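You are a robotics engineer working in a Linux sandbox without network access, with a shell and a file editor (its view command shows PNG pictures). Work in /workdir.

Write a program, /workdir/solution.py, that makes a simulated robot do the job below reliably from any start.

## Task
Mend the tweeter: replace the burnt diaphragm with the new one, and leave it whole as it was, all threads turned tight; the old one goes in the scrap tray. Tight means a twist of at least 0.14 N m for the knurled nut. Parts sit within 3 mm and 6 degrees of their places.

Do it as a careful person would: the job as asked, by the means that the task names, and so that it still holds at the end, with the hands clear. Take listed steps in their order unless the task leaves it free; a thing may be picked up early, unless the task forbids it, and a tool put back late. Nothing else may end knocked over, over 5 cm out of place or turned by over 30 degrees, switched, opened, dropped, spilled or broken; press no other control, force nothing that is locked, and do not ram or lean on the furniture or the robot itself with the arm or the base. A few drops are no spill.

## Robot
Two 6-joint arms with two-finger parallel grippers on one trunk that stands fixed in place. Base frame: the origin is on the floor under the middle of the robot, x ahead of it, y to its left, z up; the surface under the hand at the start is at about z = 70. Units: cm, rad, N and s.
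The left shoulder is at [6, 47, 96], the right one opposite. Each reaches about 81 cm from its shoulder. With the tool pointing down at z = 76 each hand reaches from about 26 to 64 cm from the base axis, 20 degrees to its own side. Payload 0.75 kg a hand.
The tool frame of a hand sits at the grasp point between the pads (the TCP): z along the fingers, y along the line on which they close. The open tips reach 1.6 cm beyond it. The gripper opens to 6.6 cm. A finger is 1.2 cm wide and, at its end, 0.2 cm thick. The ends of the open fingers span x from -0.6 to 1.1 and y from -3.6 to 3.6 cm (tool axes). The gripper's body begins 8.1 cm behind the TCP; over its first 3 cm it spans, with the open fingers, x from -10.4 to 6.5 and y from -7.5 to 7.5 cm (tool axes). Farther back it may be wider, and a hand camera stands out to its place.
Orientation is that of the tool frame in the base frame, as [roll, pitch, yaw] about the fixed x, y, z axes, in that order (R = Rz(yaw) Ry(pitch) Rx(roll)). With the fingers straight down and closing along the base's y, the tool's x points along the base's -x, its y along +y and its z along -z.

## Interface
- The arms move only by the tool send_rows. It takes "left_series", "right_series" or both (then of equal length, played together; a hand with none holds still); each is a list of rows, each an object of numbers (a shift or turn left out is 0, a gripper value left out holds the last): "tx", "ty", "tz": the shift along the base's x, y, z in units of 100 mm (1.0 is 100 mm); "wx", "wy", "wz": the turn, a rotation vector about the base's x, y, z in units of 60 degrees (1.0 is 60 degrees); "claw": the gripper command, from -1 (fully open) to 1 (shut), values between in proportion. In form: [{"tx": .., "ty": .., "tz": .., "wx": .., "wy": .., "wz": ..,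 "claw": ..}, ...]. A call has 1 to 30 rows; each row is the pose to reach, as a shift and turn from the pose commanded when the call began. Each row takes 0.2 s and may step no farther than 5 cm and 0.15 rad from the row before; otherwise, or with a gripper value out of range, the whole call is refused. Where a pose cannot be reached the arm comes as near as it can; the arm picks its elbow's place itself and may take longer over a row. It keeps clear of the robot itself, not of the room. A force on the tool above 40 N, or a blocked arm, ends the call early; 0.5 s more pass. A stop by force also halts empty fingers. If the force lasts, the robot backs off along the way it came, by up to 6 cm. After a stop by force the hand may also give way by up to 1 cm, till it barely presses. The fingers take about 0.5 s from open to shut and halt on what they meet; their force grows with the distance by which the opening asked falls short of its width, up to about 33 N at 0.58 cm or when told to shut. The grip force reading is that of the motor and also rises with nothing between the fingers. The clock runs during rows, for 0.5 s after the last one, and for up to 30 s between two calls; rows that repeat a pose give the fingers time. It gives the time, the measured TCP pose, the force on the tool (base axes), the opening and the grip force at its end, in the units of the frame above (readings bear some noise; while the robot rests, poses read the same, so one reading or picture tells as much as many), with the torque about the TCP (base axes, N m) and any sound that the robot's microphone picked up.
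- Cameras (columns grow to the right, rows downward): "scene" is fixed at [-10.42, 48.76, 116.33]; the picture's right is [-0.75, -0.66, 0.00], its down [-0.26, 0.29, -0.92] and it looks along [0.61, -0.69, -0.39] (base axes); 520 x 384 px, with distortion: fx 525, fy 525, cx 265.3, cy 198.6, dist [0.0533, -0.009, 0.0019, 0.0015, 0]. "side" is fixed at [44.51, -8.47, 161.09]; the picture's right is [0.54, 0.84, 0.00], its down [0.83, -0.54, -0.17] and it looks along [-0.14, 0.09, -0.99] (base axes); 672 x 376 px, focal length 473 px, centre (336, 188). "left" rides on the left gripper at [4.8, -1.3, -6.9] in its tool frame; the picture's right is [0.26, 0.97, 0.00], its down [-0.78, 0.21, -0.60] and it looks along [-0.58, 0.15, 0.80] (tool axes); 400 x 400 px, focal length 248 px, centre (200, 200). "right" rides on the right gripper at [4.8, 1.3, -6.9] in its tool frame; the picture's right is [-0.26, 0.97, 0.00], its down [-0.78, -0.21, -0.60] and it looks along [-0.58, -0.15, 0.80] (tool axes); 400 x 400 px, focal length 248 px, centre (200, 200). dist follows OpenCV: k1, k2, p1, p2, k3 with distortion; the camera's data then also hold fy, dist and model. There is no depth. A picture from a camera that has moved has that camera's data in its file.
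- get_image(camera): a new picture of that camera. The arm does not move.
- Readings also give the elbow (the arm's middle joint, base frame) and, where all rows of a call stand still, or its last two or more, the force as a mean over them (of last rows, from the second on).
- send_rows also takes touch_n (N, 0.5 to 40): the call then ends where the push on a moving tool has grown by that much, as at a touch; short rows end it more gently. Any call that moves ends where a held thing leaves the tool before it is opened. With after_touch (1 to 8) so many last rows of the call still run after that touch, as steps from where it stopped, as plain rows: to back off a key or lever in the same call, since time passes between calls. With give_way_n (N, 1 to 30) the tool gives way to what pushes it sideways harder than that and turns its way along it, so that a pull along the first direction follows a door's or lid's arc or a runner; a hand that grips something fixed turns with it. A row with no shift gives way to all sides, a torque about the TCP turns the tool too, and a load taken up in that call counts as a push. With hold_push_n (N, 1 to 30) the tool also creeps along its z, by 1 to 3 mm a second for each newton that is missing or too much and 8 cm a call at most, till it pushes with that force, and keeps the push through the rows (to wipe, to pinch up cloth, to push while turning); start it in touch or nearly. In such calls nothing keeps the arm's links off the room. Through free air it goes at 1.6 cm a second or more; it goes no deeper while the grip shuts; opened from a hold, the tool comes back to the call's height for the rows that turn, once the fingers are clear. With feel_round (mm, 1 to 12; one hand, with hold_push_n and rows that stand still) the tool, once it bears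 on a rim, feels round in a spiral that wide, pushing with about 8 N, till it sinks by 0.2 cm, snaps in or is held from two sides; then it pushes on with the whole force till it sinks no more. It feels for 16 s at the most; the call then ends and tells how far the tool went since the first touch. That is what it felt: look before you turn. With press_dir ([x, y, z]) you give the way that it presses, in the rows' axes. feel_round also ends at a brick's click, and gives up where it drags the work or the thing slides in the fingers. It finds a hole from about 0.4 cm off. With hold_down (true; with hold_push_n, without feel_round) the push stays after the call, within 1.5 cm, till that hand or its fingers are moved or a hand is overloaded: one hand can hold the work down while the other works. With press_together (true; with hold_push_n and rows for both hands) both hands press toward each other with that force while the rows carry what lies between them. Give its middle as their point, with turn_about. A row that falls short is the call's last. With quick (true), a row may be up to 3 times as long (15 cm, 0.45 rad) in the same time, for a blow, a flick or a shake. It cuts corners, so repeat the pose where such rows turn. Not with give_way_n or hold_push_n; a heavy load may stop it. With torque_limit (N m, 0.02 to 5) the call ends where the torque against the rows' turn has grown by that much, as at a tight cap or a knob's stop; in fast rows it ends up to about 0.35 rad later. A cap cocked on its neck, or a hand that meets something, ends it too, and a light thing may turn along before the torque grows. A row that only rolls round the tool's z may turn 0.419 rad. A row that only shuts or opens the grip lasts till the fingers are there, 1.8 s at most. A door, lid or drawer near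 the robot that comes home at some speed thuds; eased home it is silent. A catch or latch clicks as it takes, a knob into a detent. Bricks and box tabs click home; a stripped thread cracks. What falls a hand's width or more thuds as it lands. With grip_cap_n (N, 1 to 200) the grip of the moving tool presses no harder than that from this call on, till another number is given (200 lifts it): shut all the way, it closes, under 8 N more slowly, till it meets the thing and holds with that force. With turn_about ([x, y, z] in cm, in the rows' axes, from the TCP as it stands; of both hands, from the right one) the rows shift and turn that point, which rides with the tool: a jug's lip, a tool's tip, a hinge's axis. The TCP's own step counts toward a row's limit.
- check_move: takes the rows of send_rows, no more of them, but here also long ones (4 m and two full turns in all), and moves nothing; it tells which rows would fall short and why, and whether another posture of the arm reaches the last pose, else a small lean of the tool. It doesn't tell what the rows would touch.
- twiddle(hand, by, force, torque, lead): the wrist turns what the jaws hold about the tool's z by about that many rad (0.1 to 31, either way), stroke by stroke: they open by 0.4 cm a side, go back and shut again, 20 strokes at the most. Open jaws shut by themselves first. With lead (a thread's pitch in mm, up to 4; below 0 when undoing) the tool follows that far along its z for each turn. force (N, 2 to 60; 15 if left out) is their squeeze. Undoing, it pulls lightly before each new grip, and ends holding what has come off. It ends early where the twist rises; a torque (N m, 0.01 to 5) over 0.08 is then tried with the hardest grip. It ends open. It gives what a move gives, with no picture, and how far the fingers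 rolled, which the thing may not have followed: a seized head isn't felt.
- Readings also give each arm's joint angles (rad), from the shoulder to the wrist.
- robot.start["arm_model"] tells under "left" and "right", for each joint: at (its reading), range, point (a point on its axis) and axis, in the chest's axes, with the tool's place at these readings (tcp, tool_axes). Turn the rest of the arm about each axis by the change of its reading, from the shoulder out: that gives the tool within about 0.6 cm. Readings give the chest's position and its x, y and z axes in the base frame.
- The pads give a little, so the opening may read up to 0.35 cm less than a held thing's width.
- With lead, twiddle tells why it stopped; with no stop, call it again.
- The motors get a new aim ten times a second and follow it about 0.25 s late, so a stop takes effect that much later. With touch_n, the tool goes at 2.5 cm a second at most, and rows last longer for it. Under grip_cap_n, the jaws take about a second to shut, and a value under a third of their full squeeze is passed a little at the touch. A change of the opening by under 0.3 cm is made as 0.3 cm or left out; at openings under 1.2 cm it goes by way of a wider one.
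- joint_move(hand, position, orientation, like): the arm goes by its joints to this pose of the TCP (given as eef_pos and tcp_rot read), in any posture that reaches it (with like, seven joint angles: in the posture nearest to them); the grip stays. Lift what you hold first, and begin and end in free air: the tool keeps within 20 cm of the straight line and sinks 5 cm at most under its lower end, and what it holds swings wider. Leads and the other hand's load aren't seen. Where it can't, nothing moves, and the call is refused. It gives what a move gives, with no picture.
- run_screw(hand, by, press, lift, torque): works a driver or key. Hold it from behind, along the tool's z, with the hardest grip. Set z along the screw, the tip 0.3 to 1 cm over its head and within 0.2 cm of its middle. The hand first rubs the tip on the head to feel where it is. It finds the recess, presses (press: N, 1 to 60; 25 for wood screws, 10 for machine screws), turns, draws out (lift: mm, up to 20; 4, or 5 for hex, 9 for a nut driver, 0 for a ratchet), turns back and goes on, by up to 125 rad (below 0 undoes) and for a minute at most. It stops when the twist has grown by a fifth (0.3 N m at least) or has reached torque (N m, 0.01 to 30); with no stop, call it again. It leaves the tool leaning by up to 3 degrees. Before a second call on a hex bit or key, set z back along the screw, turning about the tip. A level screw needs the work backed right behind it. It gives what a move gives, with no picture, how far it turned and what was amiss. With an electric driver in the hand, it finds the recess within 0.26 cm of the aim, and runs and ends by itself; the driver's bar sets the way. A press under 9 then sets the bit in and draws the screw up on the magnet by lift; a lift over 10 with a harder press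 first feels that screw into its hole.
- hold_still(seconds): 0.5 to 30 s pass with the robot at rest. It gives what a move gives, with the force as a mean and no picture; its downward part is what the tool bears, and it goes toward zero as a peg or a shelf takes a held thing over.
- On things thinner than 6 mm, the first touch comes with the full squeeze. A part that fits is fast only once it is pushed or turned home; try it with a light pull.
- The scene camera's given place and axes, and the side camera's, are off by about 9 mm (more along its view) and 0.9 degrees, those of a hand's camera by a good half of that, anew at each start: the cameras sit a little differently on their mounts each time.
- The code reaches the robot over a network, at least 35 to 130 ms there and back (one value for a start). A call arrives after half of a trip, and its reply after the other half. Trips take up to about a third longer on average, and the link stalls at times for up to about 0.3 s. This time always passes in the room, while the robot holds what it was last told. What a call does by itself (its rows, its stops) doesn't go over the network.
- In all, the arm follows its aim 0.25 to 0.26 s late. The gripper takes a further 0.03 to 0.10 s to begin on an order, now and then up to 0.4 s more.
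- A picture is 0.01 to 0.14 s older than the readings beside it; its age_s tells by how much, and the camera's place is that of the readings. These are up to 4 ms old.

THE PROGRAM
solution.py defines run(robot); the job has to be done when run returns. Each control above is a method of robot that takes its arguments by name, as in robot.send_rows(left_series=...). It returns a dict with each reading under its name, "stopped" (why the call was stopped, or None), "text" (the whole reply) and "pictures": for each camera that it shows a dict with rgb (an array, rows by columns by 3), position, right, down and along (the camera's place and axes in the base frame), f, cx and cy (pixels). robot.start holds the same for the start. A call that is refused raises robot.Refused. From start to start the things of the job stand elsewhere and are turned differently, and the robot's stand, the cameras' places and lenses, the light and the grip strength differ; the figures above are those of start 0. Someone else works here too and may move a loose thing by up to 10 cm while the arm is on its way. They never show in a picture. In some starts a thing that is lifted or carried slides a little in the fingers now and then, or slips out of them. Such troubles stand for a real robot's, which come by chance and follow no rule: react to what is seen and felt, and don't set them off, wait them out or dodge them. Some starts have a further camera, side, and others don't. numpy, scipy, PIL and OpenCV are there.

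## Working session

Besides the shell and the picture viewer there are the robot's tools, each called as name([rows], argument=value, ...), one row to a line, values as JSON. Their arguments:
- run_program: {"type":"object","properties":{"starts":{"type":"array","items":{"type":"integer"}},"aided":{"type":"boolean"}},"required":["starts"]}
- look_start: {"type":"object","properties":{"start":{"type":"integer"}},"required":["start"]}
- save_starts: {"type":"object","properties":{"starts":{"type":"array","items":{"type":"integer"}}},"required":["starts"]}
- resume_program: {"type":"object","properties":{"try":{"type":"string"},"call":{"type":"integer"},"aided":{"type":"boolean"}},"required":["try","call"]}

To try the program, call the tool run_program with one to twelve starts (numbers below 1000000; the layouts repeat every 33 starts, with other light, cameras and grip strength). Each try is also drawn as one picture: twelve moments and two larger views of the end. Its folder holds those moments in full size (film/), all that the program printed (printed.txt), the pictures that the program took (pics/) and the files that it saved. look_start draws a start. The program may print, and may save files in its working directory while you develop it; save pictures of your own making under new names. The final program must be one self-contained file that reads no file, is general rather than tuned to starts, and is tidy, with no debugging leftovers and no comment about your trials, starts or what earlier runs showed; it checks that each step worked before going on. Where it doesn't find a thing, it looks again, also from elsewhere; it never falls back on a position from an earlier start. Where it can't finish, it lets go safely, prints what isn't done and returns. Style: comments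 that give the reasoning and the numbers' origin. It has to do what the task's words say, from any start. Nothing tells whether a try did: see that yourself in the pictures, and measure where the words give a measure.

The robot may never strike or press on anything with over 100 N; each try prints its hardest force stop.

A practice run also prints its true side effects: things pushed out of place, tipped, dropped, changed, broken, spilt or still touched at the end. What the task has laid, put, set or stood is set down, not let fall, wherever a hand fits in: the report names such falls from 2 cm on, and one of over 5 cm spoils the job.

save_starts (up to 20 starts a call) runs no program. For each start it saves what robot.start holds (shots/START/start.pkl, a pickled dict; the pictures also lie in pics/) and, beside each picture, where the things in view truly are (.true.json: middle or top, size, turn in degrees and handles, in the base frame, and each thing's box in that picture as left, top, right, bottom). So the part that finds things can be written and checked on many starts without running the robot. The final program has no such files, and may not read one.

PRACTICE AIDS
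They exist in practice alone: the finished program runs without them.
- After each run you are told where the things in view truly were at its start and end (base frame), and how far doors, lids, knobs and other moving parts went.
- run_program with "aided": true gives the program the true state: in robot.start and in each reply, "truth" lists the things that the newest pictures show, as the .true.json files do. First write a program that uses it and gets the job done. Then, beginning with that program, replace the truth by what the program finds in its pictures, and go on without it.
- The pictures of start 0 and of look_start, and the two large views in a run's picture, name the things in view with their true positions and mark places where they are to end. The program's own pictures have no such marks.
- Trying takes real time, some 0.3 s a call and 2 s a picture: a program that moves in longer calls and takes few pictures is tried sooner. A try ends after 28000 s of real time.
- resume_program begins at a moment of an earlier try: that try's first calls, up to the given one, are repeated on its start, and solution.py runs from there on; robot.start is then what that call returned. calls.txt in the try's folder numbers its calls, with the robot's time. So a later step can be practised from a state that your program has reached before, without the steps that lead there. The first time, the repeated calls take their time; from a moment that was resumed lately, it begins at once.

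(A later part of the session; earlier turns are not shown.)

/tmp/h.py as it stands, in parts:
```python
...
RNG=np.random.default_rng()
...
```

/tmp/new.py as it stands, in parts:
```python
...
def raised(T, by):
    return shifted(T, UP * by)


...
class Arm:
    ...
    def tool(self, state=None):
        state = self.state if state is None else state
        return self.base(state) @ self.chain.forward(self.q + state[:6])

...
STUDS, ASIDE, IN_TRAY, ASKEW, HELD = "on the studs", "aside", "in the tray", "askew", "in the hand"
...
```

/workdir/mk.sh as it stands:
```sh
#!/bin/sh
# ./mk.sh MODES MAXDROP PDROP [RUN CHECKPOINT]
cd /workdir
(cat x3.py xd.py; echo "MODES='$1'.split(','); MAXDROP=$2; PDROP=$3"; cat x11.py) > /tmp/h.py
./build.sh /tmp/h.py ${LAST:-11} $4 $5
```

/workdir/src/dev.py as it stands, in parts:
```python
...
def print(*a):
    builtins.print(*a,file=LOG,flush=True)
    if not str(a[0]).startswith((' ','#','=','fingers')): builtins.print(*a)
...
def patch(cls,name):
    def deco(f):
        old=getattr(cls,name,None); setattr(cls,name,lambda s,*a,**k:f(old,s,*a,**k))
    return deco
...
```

run_program(starts=[2025,2120,2215,2310,2405,2500,2595,2690,2785,2880,2975,3070])

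```text
start 2025: the program ran to its end; ended at 756 s after 463 calls; force stops 0; side effects: none; picture: runs/038_start2025/film.png
truly, at the start (base frame, cm): new diaphragm middle [41.0, -12.6, 72.0], turned -47.0 degrees; black back cover middle [43.5, -2.0, 76.0], turned -90.0 degrees; knurled nut middle [43.5, 1.0, 77.5], turned -90.0 degrees; knurled nut middle [43.5, -5.0, 77.5], turned -90.0 degrees; burnt diaphragm middle [43.5, -2.0, 75.2], turned -90.0 degrees; scrap top [44.5, 13.0, 71.6], turned -90.0 degrees; scrap tray middle [44.5, 13.0, 72.6], turned -90.0 degrees; driver magnet middle [43.5, -2.0, 74.6], turned -90.0 degrees; small yellow t-shirt middle [41.2, -42.1, 72.6], its own corners (two of the hem, then the upper outer ends) [[43.0, -42.9, 70.1], [39.6, -37.1, 70.1], [37.4, -33.4, 70.5], [47.8, -49.4, 70.1]], the middle of its top edge [41.1, -30.6, 70.1], 24% lying open; tweeter leaflet middle [61.0, -2.0, 84.5], turned -90.0 degrees; service board middle [51.0, -2.0, 71.0], turned -90.0 degrees; paint brush middle [66.0, -38.0, 70.8], turned 5.0 degrees
truly, at the end (base frame, cm): new diaphragm middle [43.6, -2.0, 75.2], turned 89.0 degrees; black back cover middle [43.5, -2.1, 76.0], turned -91.0 degrees; knurled nut middle [43.6, 1.0, 77.5], turned -156.0 degrees; knurled nut middle [43.5, -5.0, 77.5], turned -135.0 degrees; burnt diaphragm middle [44.6, 12.9, 72.4], turned 90.0 degrees; scrap top [44.5, 13.0, 71.6], turned -90.0 degrees; small yellow t-shirt middle [41.2, -42.1, 72.6], its own corners (two of the hem, then the upper outer ends) [[43.0, -42.9, 70.1], [39.6, -37.1, 70.1], [37.4, -33.4, 70.5], [47.8, -49.4, 70.1]], the middle of its top edge [41.1, -30.6, 70.1], 24% lying open; scrap tray middle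 [44.5, 13.0, 72.6], turned -90.0 degrees; driver magnet middle [43.5, -2.0, 74.6], turned -91.0 degrees; service board middle [51.0, -2.0, 71.0], turned -90.0 degrees
Looking again: the cover has slipped out of the fingers.
The tweeter is mended, its nuts are tight and the burnt diaphragm is in the scrap tray.

start 2120: the program ran to its end; ended at 804 s after 494 calls; force stops 0; side effects: none; picture: runs/038_start2120/film.png
truly, at the start (base frame, cm): new diaphragm middle [40.2, -20.5, 72.0], turned -112.0 degrees; black back cover middle [43.5, -2.0, 76.0], turned -90.0 degrees; knurled nut middle [43.5, 1.0, 77.5], turned -90.0 degrees; knurled nut middle [43.5, -5.0, 77.5], turned -90.0 degrees; burnt diaphragm middle [43.5, -2.0, 75.2], turned -90.0 degrees; scrap top [44.5, 13.0, 71.6], turned -90.0 degrees; scrap tray middle [44.5, 13.0, 72.6], turned -90.0 degrees; driver magnet middle [43.5, -2.0, 74.6], turned -90.0 degrees; tweeter leaflet middle [61.0, -2.0, 84.5], turned -90.0 degrees; service board middle [51.0, -2.0, 71.0], turned -90.0 degrees; small yellow t-shirt middle [41.2, -42.1, 72.6], its own corners (two of the hem, then the upper outer ends) [[43.0, -42.9, 70.1], [39.6, -37.1, 70.1], [37.4, -33.4, 70.5], [47.8, -49.4, 70.1]], the middle of its top edge [41.1, -30.6, 70.1], 24% lying open; paint brush middle [66.0, -38.0, 70.8], turned 5.0 degrees
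truly, at the end (base frame, cm): new diaphragm middle [43.4, -2.1, 75.2], turned 89.0 degrees; black back cover middle [43.5, -2.1, 76.0], turned -92.0 degrees; knurled nut middle [43.6, 1.0, 77.5], turned -159.0 degrees; knurled nut middle [43.4, -5.0, 77.5], turned -177.0 degrees; burnt diaphragm middle [44.8, 12.8, 72.4], turned 90.0 degrees; scrap top [44.5, 13.0, 71.6], turned -90.0 degrees; small yellow t-shirt middle [41.2, -42.1, 72.6], its own corners (two of the hem, then the upper outer ends) [[43.0, -42.9, 70.1], [39.6, -37.1, 70.1], [37.4, -33.4, 70.5], [47.8, -49.4, 70.1]], the middle of its top edge [41.1, -30.6, 70.1], 24% lying open; scrap tray middle [44.5, 13.0, 72.6], turned -90.0 degrees; driver magnet middle [43.5, -2.0, 74.6], turned -91.0 degrees; service board middle [51.0, -2.0, 71.0], turned -90.0 degrees
The tweeter is mended, its nuts are tight and the burnt diaphragm is in the scrap tray.

start 2215: the program ran to its end; ended at 692 s after 427 calls; force stops 0; side effects: none; picture: runs/038_start2215/film.png
truly, at the start (base frame, cm): new diaphragm middle [38.2, -20.3, 72.0], turned -13.0 degrees; black back cover middle [38.5, -2.0, 76.0], turned -90.0 degrees; knurled nut middle [38.5, 1.0, 77.5], turned -90.0 degrees; knurled nut middle [38.5, -5.0, 77.5], turned -90.0 degrees; burnt diaphragm middle [38.5, -2.0, 75.2], turned -90.0 degrees; scrap top [39.5, 13.0, 71.6], turned -90.0 degrees; scrap tray middle [39.5, 13.0, 72.6], turned -90.0 degrees; driver magnet middle [38.5, -2.0, 74.6], turned -90.0 degrees; tweeter leaflet middle [56.0, -2.0, 84.5], turned -90.0 degrees; service board middle [46.0, -2.0, 71.0], turned -90.0 degrees; small yellow t-shirt middle [36.2, -42.1, 72.6], its own corners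 (two of the hem, then the upper outer ends) [[38.0, -42.9, 70.1], [34.6, -37.1, 70.1], [32.4, -33.4, 70.5], [42.8, -49.4, 70.1]], the middle of its top edge [36.1, -30.6, 70.1], 24% lying open; paint brush middle [61.0, -38.0, 70.8], turned 5.0 degrees; sponge middle [73.1, -29.4, 71.6]
truly, at the end (base frame, cm): new diaphragm middle [38.6, -2.1, 75.2], turned -90.0 degrees; black back cover middle [38.6, -2.0, 76.0], turned -89.0 degrees; knurled nut middle [38.6, 1.0, 77.5], turned 173.0 degrees; knurled nut middle [38.6, -5.0, 77.5], turned -109.0 degrees; burnt diaphragm middle [39.6, 12.8, 72.4], turned 90.0 degrees; scrap top [39.5, 13.0, 71.6], turned -90.0 degrees; small yellow t-shirt middle [36.2, -42.1, 72.6], its own corners (two of the hem, then the upper outer ends) [[38.0, -42.9, 70.1], [34.6, -37.1, 70.1], [32.4, -33.4, 70.5], [42.8, -49.4, 70.1]], the middle of its top edge [36.1, -30.6, 70.1], 24% lying open; scrap tray middle [39.5, 13.0, 72.6], turned -90.0 degrees; driver magnet middle [38.6, -2.0, 74.6], turned -90.0 degrees; tweeter leaflet middle [56.0, -2.0, 84.5], turned -90.0 degrees; service board middle [46.0, -2.0, 71.0], turned -90.0 degrees; paint brush middle [61.0, -38.0, 70.8], turned 5.0 degrees
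The tweeter is mended, its nuts are tight and the burnt diaphragm is in the scrap tray.

start 2310: the program ran to its end; ended at 795 s after 473 calls; force stops 0; side effects: none; picture: runs/038_start2310/film.png
truly, at the start (base frame, cm): new diaphragm middle [43.6, -17.2, 72.0], turned 96.0 degrees; black back cover middle [43.5, -2.0, 76.0], turned -90.0 degrees; knurled nut middle [43.5, 1.0, 77.5], turned -90.0 degrees; knurled nut middle [43.5, -5.0, 77.5], turned -90.0 degrees; burnt diaphragm middle [43.5, -2.0, 75.2], turned -90.0 degrees; scrap top [44.5, 13.0, 71.6], turned -90.0 degrees; scrap tray middle [44.5, 13.0, 72.6], turned -90.0 degrees; driver magnet middle [43.5, -2.0, 74.6], turned -90.0 degrees; tweeter leaflet middle [61.0, -2.0, 84.5], turned -90.0 degrees; service board middle [51.0, -2.0, 71.0], turned -90.0 degrees; small yellow t-shirt middle [41.2, -42.1, 72.6], its own corners (two of the hem, then the upper outer ends) [[43.0, -42.9, 70.1], [39.6, -37.1, 70.1], [37.4, -33.4, 70.5], [47.8, -49.4, 70.1]], the middle of its top edge [41.1, -30.6, 70.1], 24% lying open; paint brush middle [66.0, -38.0, 70.8], turned 5.0 degrees
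truly, at the end (base frame, cm): new diaphragm middle [43.6, -2.0, 75.2], turned -92.0 degrees; black back cover middle [43.6, -2.0, 76.0], turned -92.0 degrees; knurled nut middle [43.6, 1.0, 77.5], turned 178.0 degrees; knurled nut middle [43.5, -5.0, 77.5], turned -141.0 degrees; burnt diaphragm middle [44.5, 12.9, 72.4], turned 0.0 degrees; scrap top [44.7, 13.0, 71.6], turned -90.0 degrees; small yellow t-shirt middle [41.2, -42.1, 72.6], its own corners (two of the hem, then the upper outer ends) [[43.0, -42.9, 70.1], [39.6, -37.1, 70.1], [37.4, -33.4, 70.5], [47.8, -49.4, 70.1]], the middle of its top edge [41.1, -30.6, 70.1], 24% lying open; scrap tray middle [44.7, 13.0, 72.6], turned -90.0 degrees; driver magnet middle [43.5, -2.0, 74.6], turned -91.0 degrees; service board middle [51.0, -2.0, 71.0], turned -90.0 degrees
Looking again: the left nut is not where it was.
The tweeter is mended, its nuts are tight and the burnt diaphragm is in the scrap tray.

start 2405: the program ran to its end; ended at 742 s after 447 calls; force stops 0; side effects: none; picture: runs/038_start2405/film.png
truly, at the start (base frame, cm): new diaphragm middle [42.0, -14.9, 72.0], turned -113.0 degrees; black back cover middle [43.5, -2.0, 76.0], turned -90.0 degrees; knurled nut middle [43.5, 1.0, 77.5], turned -90.0 degrees; knurled nut middle [43.5, -5.0, 77.5], turned -90.0 degrees; burnt diaphragm middle [43.5, -2.0, 75.2], turned -90.0 degrees; scrap top [44.5, 13.0, 71.6], turned -90.0 degrees; driver magnet middle [43.5, -2.0, 74.6], turned -90.0 degrees; tweeter leaflet middle [61.0, -2.0, 84.5], turned -90.0 degrees; small yellow t-shirt middle [41.2, -42.1, 72.6], its own corners (two of the hem, then the upper outer ends) [[43.0, -42.9, 70.1], [39.6,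 -37.1, 70.1], [37.4, -33.4, 70.5], [47.8, -49.4, 70.1]], the middle of its top edge [41.1, -30.6, 70.1], 24% lying open; service board middle [51.0, -2.0, 71.0], turned -90.0 degrees; scrap tray middle [44.5, 13.0, 72.6], turned -90.0 degrees; paint brush middle [66.0, -38.0, 70.8], turned 5.0 degrees
truly, at the end (base frame, cm): new diaphragm middle [43.4, -2.1, 75.2], turned 89.0 degrees; black back cover middle [43.5, -2.1, 76.0], turned -90.0 degrees; knurled nut middle [43.6, 1.0, 77.5], turned -168.0 degrees; knurled nut middle [43.5, -5.0, 77.5], turned -174.0 degrees; burnt diaphragm middle [44.6, 12.7, 72.4], turned 0.0 degrees; scrap top [44.6, 12.7, 71.6], turned -90.0 degrees; small yellow t-shirt middle [41.2, -42.1, 72.6], its own corners (two of the hem, then the upper outer ends) [[43.0, -42.9, 70.1], [39.6, -37.1, 70.1], [37.4, -33.4, 70.5], [47.8, -49.4, 70.1]], the middle of its top edge [41.1, -30.6, 70.1], 24% lying open; scrap tray middle [44.6, 12.7, 72.6], turned -90.0 degrees; driver magnet middle [43.5, -2.0, 74.6], turned -91.0 degrees; service board middle [51.0, -2.0, 71.0], turned -90.0 degrees
The tweeter is mended, its nuts are tight and the burnt diaphragm is in the scrap tray.

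start 2500: the program ran to its end; ended at 776 s after 471 calls; force stops 0; side effects: none; picture: runs/038_start2500/film.png
truly, at the start (base frame, cm): new diaphragm middle [37.3, -14.6, 72.0], turned -46.0 degrees; black back cover middle [43.5, -2.0, 76.0], turned -90.0 degrees; knurled nut middle [43.5, 1.0, 77.5], turned -90.0 degrees; knurled nut middle [43.5, -5.0, 77.5], turned -90.0 degrees; burnt diaphragm middle [43.5, -2.0, 75.2], turned -90.0 degrees; scrap top [44.5, 13.0, 71.6], turned -90.0 degrees; scrap tray middle [44.5, 13.0, 72.6], turned -90.0 degrees; driver magnet middle [43.5, -2.0, 74.6], turned -90.0 degrees; small yellow t-shirt middle [41.2, -42.1, 72.6], its own corners (two of the hem, then the upper outer ends) [[43.0, -42.9, 70.1], [39.6, -37.0, 70.1], [37.4, -33.4, 70.5], [47.8, -49.4, 70.1]], the middle of its top edge [41.1, -30.6, 70.1], 24% lying open; tweeter leaflet middle [61.0, -2.0, 84.5], turned -90.0 degrees; service board middle [51.0, -2.0, 71.0], turned -90.0 degrees; paint brush middle [66.0, -38.0, 70.8], turned 5.0 degrees
truly, at the end (base frame, cm): new diaphragm middle [43.6, -2.0, 75.2], turned 89.0 degrees; black back cover middle [43.6, -2.0, 76.0], turned -91.0 degrees; knurled nut middle [43.6, 1.0, 77.5], turned 144.0 degrees; knurled nut middle [43.5, -5.0, 77.5], turned -80.0 degrees; burnt diaphragm middle [44.7, 13.1, 72.4], turned 0.0 degrees; scrap top [44.6, 13.2, 71.6], turned -90.0 degrees; small yellow t-shirt middle [41.2, -42.1, 72.6], its own corners (two of the hem, then the upper outer ends) [[43.0, -42.9, 70.1], [39.6, -37.0, 70.1], [37.4, -33.4, 70.5], [47.8, -49.4, 70.1]], the middle of its top edge [41.1, -30.6, 70.1], 24% lying open; scrap tray middle [44.6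, 13.2, 72.6], turned -90.0 degrees; driver magnet middle [43.5, -2.0, 74.6], turned -91.0 degrees; service board middle [51.0, -2.0, 71.0], turned -90.0 degrees
Looking again: the left nut is not where it was.
Looking again: the scrap tray is not where it was.
The tweeter is mended, its nuts are tight and the burnt diaphragm is in the scrap tray.

start 2595: the program ran to its end; ended at 742 s after 471 calls; force stops 0; side effects: none; picture: runs/038_start2595/film.png
truly, at the start (base frame, cm): new diaphragm middle [40.2, -16.9, 72.0], turned -177.0 degrees; black back cover middle [38.5, -2.0, 76.0], turned -90.0 degrees; knurled nut middle [38.5, 1.0, 77.5], turned -90.0 degrees; knurled nut middle [38.5, -5.0, 77.5], turned -90.0 degrees; burnt diaphragm middle [38.5, -2.0, 75.2], turned -90.0 degrees; scrap top [36.9, 9.9, 71.6], turned 4.0 degrees; driver magnet middle [38.5, -2.0, 74.6], turned -90.0 degrees; scrap tray middle [36.9, 9.9, 72.6], turned 4.0 degrees; tweeter leaflet middle [56.0, -2.0, 84.5], turned -90.0 degrees; service board middle [46.0, -2.0, 71.0], turned -90.0 degrees; small yellow t-shirt middle [36.2, -42.1, 72.6], its own corners (two of the hem, then the upper outer ends) [[38.0, -42.9, 70.1], [34.6, -37.1, 70.1], [32.4, -33.4, 70.5], [42.8, -49.4, 70.1]], the middle of its top edge [36.1, -30.6, 70.1], 24% lying open
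truly, at the end (base frame, cm): new diaphragm middle [38.6, -1.9, 75.2], turned 89.0 degrees; black back cover middle [38.6, -2.0, 76.0], turned -91.0 degrees; knurled nut middle [38.6, 1.0, 77.5], turned 169.0 degrees; knurled nut middle [38.5, -5.0, 77.5], turned 142.0 degrees; burnt diaphragm middle [37.0, 9.9, 72.4], turned 94.0 degrees; scrap top [37.0, 9.9, 71.6], turned 4.0 degrees; small yellow t-shirt middle [36.2, -42.1, 72.6], its own corners (two of the hem, then the upper outer ends) [[38.0, -42.9, 70.1], [34.6, -37.1, 70.1], [32.4, -33.4, 70.5], [42.8, -49.4, 70.1]], the middle of its top edge [36.1, -30.6, 70.1], 24% lying open; scrap tray middle [37.0, 9.9, 72.6], turned 4.0 degrees; driver magnet middle [38.5, -2.0, 74.6], turned -91.0 degrees; tweeter leaflet middle [56.0, -2.0, 84.5], turned -90.0 degrees; service board middle [46.0, -2.0, 71.0], turned -90.0 degrees; paint brush middle [61.0, -38.0, 70.8], turned 5.0 degrees
Looking again: the left nut is not where it was.
Looking again: the scrap tray is not where it was.
The tweeter is mended, its nuts are tight and the burnt diaphragm is in the scrap tray.

start 2690: the program ran to its end; ended at 659 s after 401 calls; force stops 0; side effects: none; picture: runs/038_start2690/film.png
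truly, at the start (base frame, cm): new diaphragm middle [31.8, -18.0, 72.0], turned 146.0 degrees; black back cover middle [33.5, -2.0, 76.0], turned -90.0 degrees; knurled nut middle [33.5, 1.0, 77.5], turned -90.0 degrees; knurled nut middle [33.5, -5.0, 77.5], turned -90.0 degrees; burnt diaphragm middle [33.5, -2.0, 75.2], turned -90.0 degrees; scrap top [34.5, 13.0, 71.6], turned -90.0 degrees; scrap tray middle [34.5, 13.0, 72.6], turned -90.0 degrees; tweeter leaflet middle [51.0, -2.0, 84.5], turned -90.0 degrees; driver magnet middle [33.5, -2.0, 74.6], turned -90.0 degrees; service board middle [41.0, -2.0, 71.0], turned -90.0 degrees; small yellow t-shirt middle [31.2, -42.1, 72.6], its own corners (two of the hem, then the upper outer ends) [[33.0, -42.9, 70.1], [29.6, -37.1, 70.1], [27.4, -33.4, 70.5], [37.8, -49.4, 70.1]], the middle of its top edge [31.1, -30.6, 70.1], 24% lying open
truly, at the end (base frame, cm): new diaphragm middle [33.6, -1.9, 75.2], turned -91.0 degrees; black back cover middle [33.6, -1.9, 76.0], turned -91.0 degrees; knurled nut middle [33.6, 1.1, 77.5], turned -150.0 degrees; knurled nut middle [33.5, -4.9, 77.5], turned -152.0 degrees; burnt diaphragm middle [34.6, 12.9, 72.4], turned -90.0 degrees; scrap top [34.6, 13.1, 71.6], turned -90.0 degrees; small yellow t-shirt middle [31.2, -42.1, 72.6], its own corners (two of the hem, then the upper outer ends) [[33.0, -42.9, 70.1], [29.6, -37.1, 70.1], [27.4, -33.4, 70.5], [37.8, -49.4, 70.1]], the middle of its top edge [31.1, -30.6, 70.1], 24% lying open; scrap tray middle [34.6, 13.1, 72.6], turned -90.0 degrees; driver magnet middle [33.5, -1.9, 74.6], turned -91.0 degrees; paint brush middle [56.0, -38.0, 70.8], turned 5.0 degrees; tweeter leaflet middle [51.0, -2.0, 84.5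], turned -90.0 degrees; service board middle [41.0, -1.9, 71.0], turned -90.0 degrees
The tweeter is mended, its nuts are tight and the burnt diaphragm is in the scrap tray.

start 2785: the program ran to its end; ended at 694 s after 430 calls; force stops 0; side effects: none; picture: runs/038_start2785/film.png
truly, at the start (base frame, cm): new diaphragm middle [37.8, -21.6, 72.0], turned 17.0 degrees; black back cover middle [38.5, -2.0, 76.0], turned -90.0 degrees; knurled nut middle [38.5, 1.0, 77.5], turned -90.0 degrees; knurled nut middle [38.5, -5.0, 77.5], turned -90.0 degrees; burnt diaphragm middle [38.5, -2.0, 75.2], turned -90.0 degrees; scrap top [39.5, 13.0, 71.6], turned -90.0 degrees; tweeter leaflet middle [56.0, -2.0, 84.5], turned -90.0 degrees; scrap tray middle [39.5, 13.0, 72.6], turned -90.0 degrees; driver magnet middle [38.5, -2.0, 74.6], turned -90.0 degrees; service board middle [46.0, -2.0, 71.0], turned -90.0 degrees; small yellow t-shirt middle [36.2, -42.1, 72.6], its own corners (two of the hem, then the upper outer ends) [[38.0, -42.9, 70.1], [34.6, -37.1, 70.1], [32.4, -33.4, 70.5], [42.8, -49.4, 70.1]], the middle of its top edge [36.1, -30.6, 70.1], 24% lying open; paint brush middle [61.0, -38.0, 70.8], turned 5.0 degrees
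truly, at the end (base frame, cm): new diaphragm middle [38.6, -2.0, 75.2], turned -91.0 degrees; black back cover middle [38.5, -2.1, 76.0], turned -91.0 degrees; knurled nut middle [38.6, 1.0, 77.5], turned -126.0 degrees; knurled nut middle [38.5, -5.0, 77.5], turned -148.0 degrees; burnt diaphragm middle [39.7, 12.9, 72.4], turned 90.0 degrees; scrap top [39.5, 12.9, 71.6], turned -90.0 degrees; small yellow t-shirt middle [36.2, -42.1, 72.6], its own corners (two of the hem, then the upper outer ends) [[38.0, -42.9, 70.1], [34.6, -37.1, 70.1], [32.4, -33.4, 70.5], [42.8, -49.4, 70.1]], the middle of its top edge [36.1, -30.6, 70.1], 24% lying open; scrap tray middle [39.5, 12.9, 72.6], turned -90.0 degrees; driver magnet middle [38.5, -2.0, 74.6], turned -91.0 degrees; paint brush middle [61.0, -38.0, 70.8], turned 5.0 degrees; service board middle [46.0, -2.0, 71.0], turned -90.0 degrees; tweeter leaflet middle [56.0, -2.0, 84.5], turned -90.0 degrees
The tweeter is mended, its nuts are tight and the burnt diaphragm is in the scrap tray.

start 2880: the program ran to its end; ended at 840 s after 545 calls; force stops 0; side effects: none; picture: runs/038_start2880/film.png
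truly, at the start (base frame, cm): new diaphragm middle [41.0, -18.4, 72.0], turned -18.0 degrees; black back cover middle [43.5, -2.0, 76.0], turned -90.0 degrees; knurled nut middle [43.5, 1.0, 77.5], turned -90.0 degrees; knurled nut middle [43.5, -5.0, 77.5], turned -90.0 degrees; burnt diaphragm middle [43.5, -2.0, 75.2], turned -90.0 degrees; scrap top [44.5, 13.0, 71.6], turned -90.0 degrees; scrap tray middle [44.5, 13.0, 72.6], turned -90.0 degrees; driver magnet middle [43.5, -2.0, 74.6], turned -90.0 degrees; tweeter leaflet middle [61.0, -2.0, 84.5], turned -90.0 degrees; service board middle [51.0, -2.0, 71.0], turned -90.0 degrees; small yellow t-shirt middle [41.2, -42.1, 72.6], its own corners (two of the hem, then the upper outer ends) [[43.0, -42.9, 70.1], [39.6, -37.0, 70.1], [37.4, -33.4, 70.5], [47.8, -49.4, 70.1]], the middle of its top edge [41.1, -30.6, 70.1], 24% lying open
truly, at the end (base frame, cm): new diaphragm middle [43.5, -1.9, 75.2], turned -91.0 degrees; black back cover middle [43.5, -1.9, 76.0], turned -91.0 degrees; knurled nut middle [43.6, 1.0, 77.5], turned -159.0 degrees; knurled nut middle [43.5, -5.0, 77.5], turned -144.0 degrees; burnt diaphragm middle [44.8, 12.8, 72.4], turned 90.0 degrees; scrap top [44.5, 13.0, 71.6], turned -90.0 degrees; small yellow t-shirt middle [41.2, -42.1, 72.6], its own corners (two of the hem, then the upper outer ends) [[43.0, -42.9, 70.1], [39.6, -37.0, 70.1], [37.4, -33.4, 70.5], [47.8, -49.4, 70.1]], the middle of its top edge [41.1, -30.6, 70.1], 24% lying open; scrap tray middle [44.5, 13.0, 72.6], turned -90.0 degrees; driver magnet middle [43.5, -2.0, 74.6], turned -91.0 degrees; service board middle [51.0, -2.0, 71.0], turned -90.0 degrees
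Looking again: the scrap tray is not where it was.
The tweeter is mended, its nuts are tight and the burnt diaphragm is in the scrap tray.

start 2975: the program ran to its end; ended at 692 s after 436 calls; force stops 0; side effects: none; picture: runs/038_start2975/film.png
truly, at the start (base frame, cm): new diaphragm middle [39.2, -19.7, 72.0], turned -3.0 degrees; black back cover middle [38.5, -2.0, 76.0], turned -90.0 degrees; knurled nut middle [38.5, 1.0, 77.5], turned -90.0 degrees; knurled nut middle [38.5, -5.0, 77.5], turned -90.0 degrees; burnt diaphragm middle [38.5, -2.0, 75.2], turned -90.0 degrees; scrap top [39.5, 13.0, 71.6], turned -90.0 degrees; scrap tray middle [39.5, 13.0, 72.6], turned -90.0 degrees; driver magnet middle [38.5, -2.0, 74.6], turned -90.0 degrees; small yellow t-shirt middle [36.2, -42.1, 72.6], its own corners (two of the hem, then the upper outer ends) [[38.0, -42.9, 70.1], [34.6, -37.1, 70.1], [32.4, -33.4, 70.5], [42.8, -49.4, 70.1]], the middle of its top edge [36.1, -30.6, 70.1], 24% lying open; tweeter leaflet middle [56.0, -2.0, 84.5], turned -90.0 degrees; paint brush middle [61.0, -38.0, 70.8], turned 5.0 degrees; service board middle [46.0, -2.0, 71.0], turned -90.0 degrees; sponge middle [78.2, -19.1, 71.6]; fourth rim clip of the small front guard middle [69.7, -57.3, 77.9], turned to 70.0 degrees (shut 0.0, open 70.0)
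truly, at the end (base frame, cm): new diaphragm middle [38.5, -1.9, 75.2], turned -91.0 degrees; black back cover middle [38.6, -2.0, 76.0], turned -92.0 degrees; knurled nut middle [38.6, 1.0, 77.5], turned -156.0 degrees; knurled nut middle [38.5, -5.0, 77.5], turned 174.0 degrees; burnt diaphragm middle [39.6, 12.7, 72.4], turned 0.0 degrees; scrap top [39.6, 12.6, 71.6], turned -90.0 degrees; small yellow t-shirt middle [36.2, -42.1, 72.6], its own corners (two of the hem, then the upper outer ends) [[38.0, -42.9, 70.1], [34.6, -37.1, 70.1], [32.4, -33.4, 70.5], [42.8, -49.4, 70.1]], the middle of its top edge [36.1, -30.6, 70.1], 24% lying open; scrap tray middle [39.6, 12.6, 72.6], turned -90.0 degrees; driver magnet middle [38.5, -2.0, 74.6], turned -91.0 degrees; paint brush middle [61.0, -38.0, 70.8], turned 5.0 degrees; tweeter leaflet middle [56.0, -2.0, 84.5], turned -90.0 degrees; service board middle [46.0, -2.0, 71.0], turned -90.0 degrees
truly, parts that move: fourth rim clip of the small front guard turns from 0 (shut) to 70 (open) degrees: 70 at the start, 70 to 70 on the way, 70 at the end
The tweeter is mended, its nuts are tight and the burnt diaphragm is in the scrap tray.

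start 3070: the program ran to its end; ended at 752 s after 470 calls; force stops 0; side effects: none; picture: runs/038_start3070/film.png
truly, at the start (base frame, cm): new diaphragm middle [36.9, -12.8, 72.0], turned 68.0 degrees; black back cover middle [43.5, -2.0, 76.0], turned -90.0 degrees; knurled nut middle [43.5, 1.0, 77.5], turned -90.0 degrees; knurled nut middle [43.5, -5.0, 77.5], turned -90.0 degrees; burnt diaphragm middle [43.5, -2.0, 75.2], turned -90.0 degrees; scrap top [44.5, 13.0, 71.6], turned -90.0 degrees; scrap tray middle [44.5, 13.0, 72.6], turned -90.0 degrees; driver magnet middle [43.5, -2.0, 74.6], turned -90.0 degrees; small yellow t-shirt middle [41.2, -42.1, 72.6], its own corners (two of the hem, then the upper outer ends) [[43.0, -42.9, 70.1], [39.6, -37.1, 70.1], [37.4, -33.4, 70.5], [47.8, -49.4, 70.1]], the middle of its top edge [41.1, -30.6, 70.1], 24% lying open; tweeter leaflet middle [61.0, -2.0, 84.5], turned -90.0 degrees; service board middle [51.0, -2.0, 71.0], turned -90.0 degrees
truly, at the end (base frame, cm): new diaphragm middle [43.5, -2.0, 75.2], turned -91.0 degrees; black back cover middle [43.5, -2.0, 76.0], turned -92.0 degrees; knurled nut middle [43.6, 1.0, 77.5], turned -162.0 degrees; knurled nut middle [43.5, -5.0, 77.5], turned -133.0 degrees; burnt diaphragm middle [44.6, 13.0, 72.4], turned 0.0 degrees; scrap top [44.5, 13.1, 71.6], turned -90.0 degrees; small yellow t-shirt middle [41.2, -42.1, 72.6], its own corners (two of the hem, then the upper outer ends) [[43.0, -42.9, 70.1], [39.6, -37.1, 70.1], [37.4, -33.4, 70.5], [47.8, -49.4, 70.1]], the middle of its top edge [41.1, -30.6, 70.1], 24% lying open; scrap tray middle [44.5, 13.1, 72.6], turned -90.0 degrees; driver magnet middle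 [43.5, -2.0, 74.6], turned -91.0 degrees; service board middle [51.0, -2.0, 71.0], turned -90.0 degrees
The tweeter is mended, its nuts are tight and the burnt diaphragm is in the scrap tray.
```

```bash
cd /workdir && for f in runs/027*/log.txt runs/037*/log.txt; do echo "$(dirname $f | cut -c6-) $(grep -h 'TWIST' $f | awk '{n=split($(NF-2),a,"/"); split($5,b,"/"); printf "%s%s:%s>%s ", substr($2,1,1), $NF, b[2], a[2]}')"; done; cat runs/038_start2500/calls.txt | tail -5; ls runs/038_start2500
```

```text
027_start0 
027_start10 
027_start16 r0.35:-42>-48 l0.18:-59>-115 l0.07:-120>-179 l0.15:-146>156 r0.33:-47>-48 l0.31:99>98 
027_start20 r0.28:-65>-77 l0.29:-99>-106 r0.29:-77>-80 l0.25:-106>-106 
027_start21 r0.31:-40>-49 l0.28:-8>-20 r0.30:-49>-50 l0.29:-20>-22 
027_start25 r0.28:14>13 l0.30:-96>-108 r0.32:13>11 l0.27:-108>-109 
027_start26 r0.29:-47>-52 l0.31:-47>-58 r0.31:-53>-55 l0.31:-59>-59 
027_start27 r0.27:-22>-51 l0.29:-56>-77 r0.33:-52>-52 l0.31:-77>-80 
027_start29 r0.29:-66>-78 l0.32:-54>-68 r0.31:-79>-81 l0.23:-68>-69 
027_start32 r0.30:-57>-58 l0.29:-58>-68 r0.32:-58>-60 l0.31:-69>-72 
027_start4 r0.31:-10>-20 l0.29:-42>-55 r0.30:-20>-24 l0.29:-55>-56 
027_start9 r0.36:-45>-51 l0.32:-53>-71 r0.35:-52>-53 l0.28:-71>-72 
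037_start12 r0.31:-35>-45 l0.31:-52>-65 r0.28:-45>-47 l0.30:-66>-67 
037_start16 r0.31:-34>-47 l0.28:-69>-84 r0.33:-48>-48 l0.28:-85>-86 
037_start19 r0.29:-69>-82 l0.28:-93>-98 r0.33:-83>-85 l0.29:-98>-101 
037_start309 r0.22:-63>-89 r0.22:-89>-104 r0.20:-104>-108 l0.27:-43>-78 r0.28:-108>-108 l0.31:-78>-83 
037_start32 r0.28:-51>-61 l0.29:-53>-62 r0.29:-62>-64 l0.30:-62>-66 
037_start342 r0.29:-67>-73 l0.23:-83>-92 l0.28:-92>-96 r0.33:-73>-75 l0.29:-96>-98 
037_start375 r0.25:-52>-91 l0.22:-46>-71 l0.21:-74>-82 l0.23:-83>-86 r0.35:-92>-92 l0.29:-86>-87 
037_start8 r0.28:-43>-50 l0.30:-55>-69 r0.32:-49>-53 l0.30:-70>-70 
467 771.7 s send_rows
468 771.8 s get_image
469 773.0 s send_rows
470 773.1 s get_image
471 776.3 s send_rows
calls.txt
film
film.png
pics
printed.txt
solution.py
```

View /workdir/runs/038_start2500/film.png

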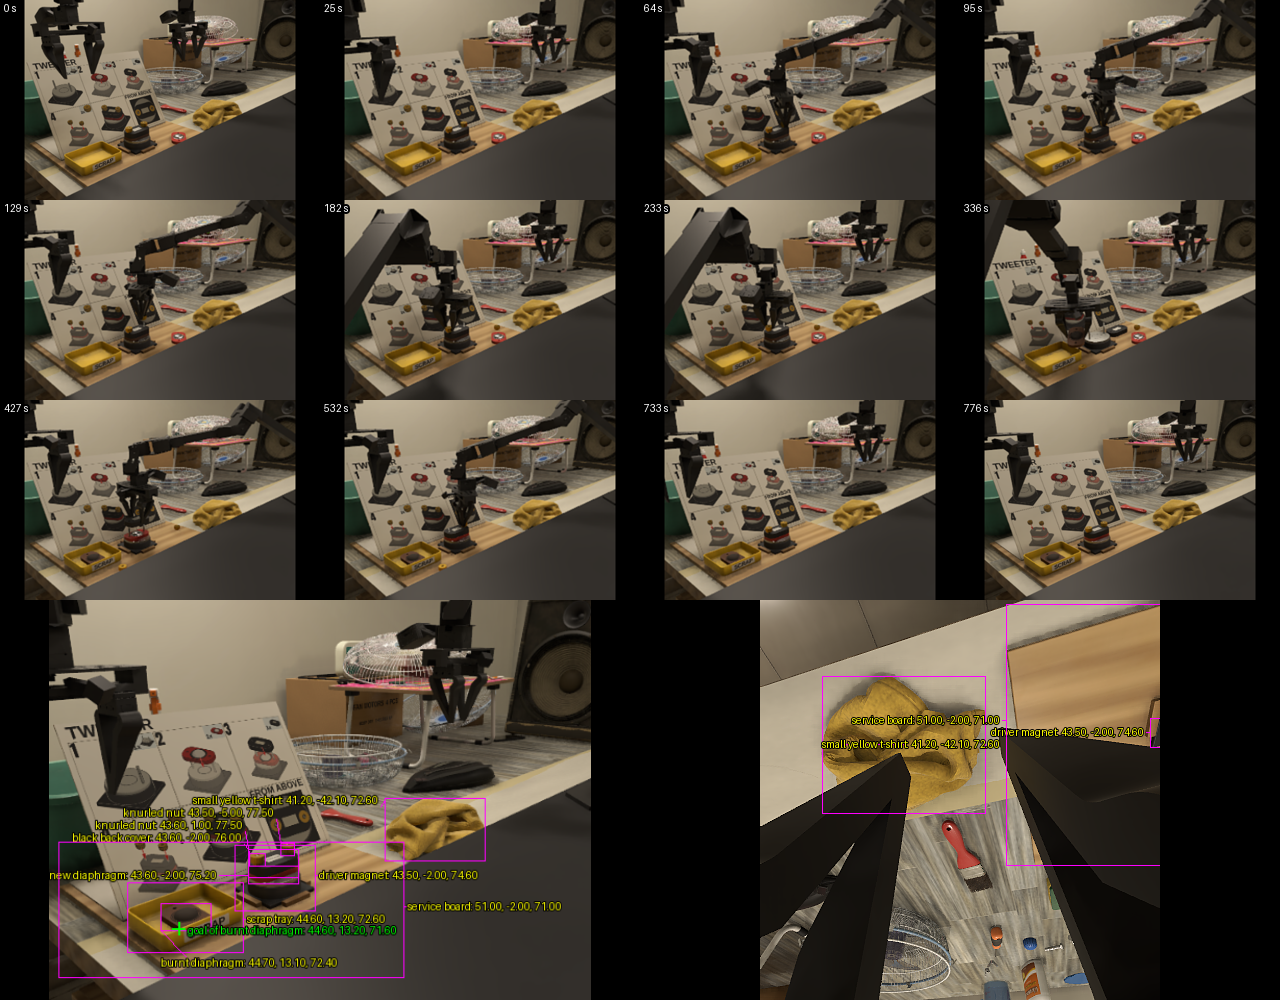

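```bash
cd /workdir && cat x3.py | head -50; cat xd.py | head -50
```

```text
@patch(Job,'twist_nut')
def _(old,s,arm,nut):
    out=[]; tf=arm.twist_felt
    def f():
        v=tf(); t=true_pose(nut,nut.seat); out.append(f"{v:.2f}"+('' if t is None else f"/{np.degrees(yaw_of(t[0])):.0f}")); return v
    arm.twist_felt=f
    try: r=old(s,arm,nut)
    finally: del arm.twist_felt
    print(' TWIST',nut.name,arm.side,' '.join(out),f'-> {r:.2f}'); DEV.setdefault('tw',[]).append(f"{nut.name[0]}{r:.2f}"); return r
@patch(Job,'steps')
def _(old,s):
    out=[]
    for k,(name,f) in enumerate(old(s)):
        def g(k=k,f=f): checkpoint(s,k); f()
        out.append((name,g))
    return out[DEV.get('first',0):LAST]
_run=run; _Job=Job
def run(robot):
    global Job
    robot=Proxy(robot)
    try:
        if RESUME: job,DEV['first']=restore(robot)
        else: job=_Job(robot)
        DEV['job']=job; Job=lambda robot: job
        _run(robot); print('end',DEV['time'],*DEV.get('tw',[]))
    except Exception: print(traceback.format_exc()[-700:])
    finally: Job=_Job; DEV.pop('job',0); pickle.dump(DEV,open('dev.pkl','wb'))


# ---- drop harness: opens the grip in mid carry
RNG=np.random.default_rng()
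DROP=dict(on=False,n={},log=[])
@patch(Job,'travel')
def _(old,s,arm,goal,width=None):
    held=s.held_by(arm)
    DROP['on']=bool(held) and np.linalg.norm((goal-arm.tool())[:2,3])>4 and want_drop(held[0]) and held[0]
    try: return old(s,arm,goal,width)
    finally: DROP['on']=False
@patch(Arm,'follow')
def _(old,s,path,claw=None,free=True):
    th=DROP['on']
    if not th or len(path)<6: return old(s,path,claw,free)
    DROP['on']=False; DROP['n'][th.name]=DROP['n'].get(th.name,0)+1
    P=np.array([(s.base()@s.chain.forward(q+s.state[:6]))[:3,3] for q in path]); d=np.linalg.norm(P[:,:2]-P[0,:2],axis=1)
    ks=[k for k in range(len(path)) if 0.2<d[k]<d[-1]-0.2] or [len(path)//2]
    k=min(int(RNG.choice(ks))+int(RNG.integers(0,3)),len(path)-2); w=claw_for(th.kind.width+0.6)
    send=s.robot.send_rows
    def hijack(**kw):
        rows=kw[s.side+'_series']; k2=min(k,len(rows)-1)
        for r in rows[k2:]: r['claw']=w
        return send(**kw)
    class R2:
        def __getattr__(r,n): return hijack if n=='send_rows' else getattr(rb,n)
    rb=s.robot; s.robot=R2()
    try: old(s,path[:min(k+2,29)],claw,False)
    finally: s.robot=rb
    s.rest(SHUT)
    print(f' {hd()} DROP {th.name} at',th.pose[:3,3])
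    return False
```

```bash
cd /workdir && export OMP_NUM_THREADS=1 OPENBLAS_NUM_THREADS=1 && cat > x12.py <<'E'

# ---- fault harness: a lift that does nothing, and a corrupted calibration
FAULT=dict(bind=RNG.choice(['right nut','left nut','cover','burnt diaphragm','new diaphragm']),skip=0,bad=int(RNG.integers(1,9)))
@patch(Job,'take')
def _(old,s,arm,thing,grasp):
    if FAULT['bind']==thing.name:
        FAULT['bind']=None; FAULT['skip']=3; FAULT['thing']=thing; print('fault: binds',thing.name)
    try: return old(s,arm,thing,grasp)
    finally: FAULT['skip']=0
@patch(Arm,'move')
def _(old,s,*a,**k):
    if FAULT['skip'] and FAULT['thing'].place==HELD:
        FAULT['skip']-=1; return old(s,raised(s.tool(),0.3*(FAULT['skip']==2)),**k)
    return old(s,*a,**k)
_cp=checkpoint
def checkpoint(job,k):
    _cp(job,k)
    if k==FAULT['bad'] and k in (1,2,3,4):
        for a in job.arms: a.state=a.state+np.eye(18)[2]*RNG.choice([-.018,.018])
        print('fault: calibration at',k)
E
sed -i 's/cat x11.py)/cat x11.py $EXTRA)/' mk.sh; EXTRA=x12.py ./mk.sh nut,flat 2 0.5
```

```text
(no output)
```

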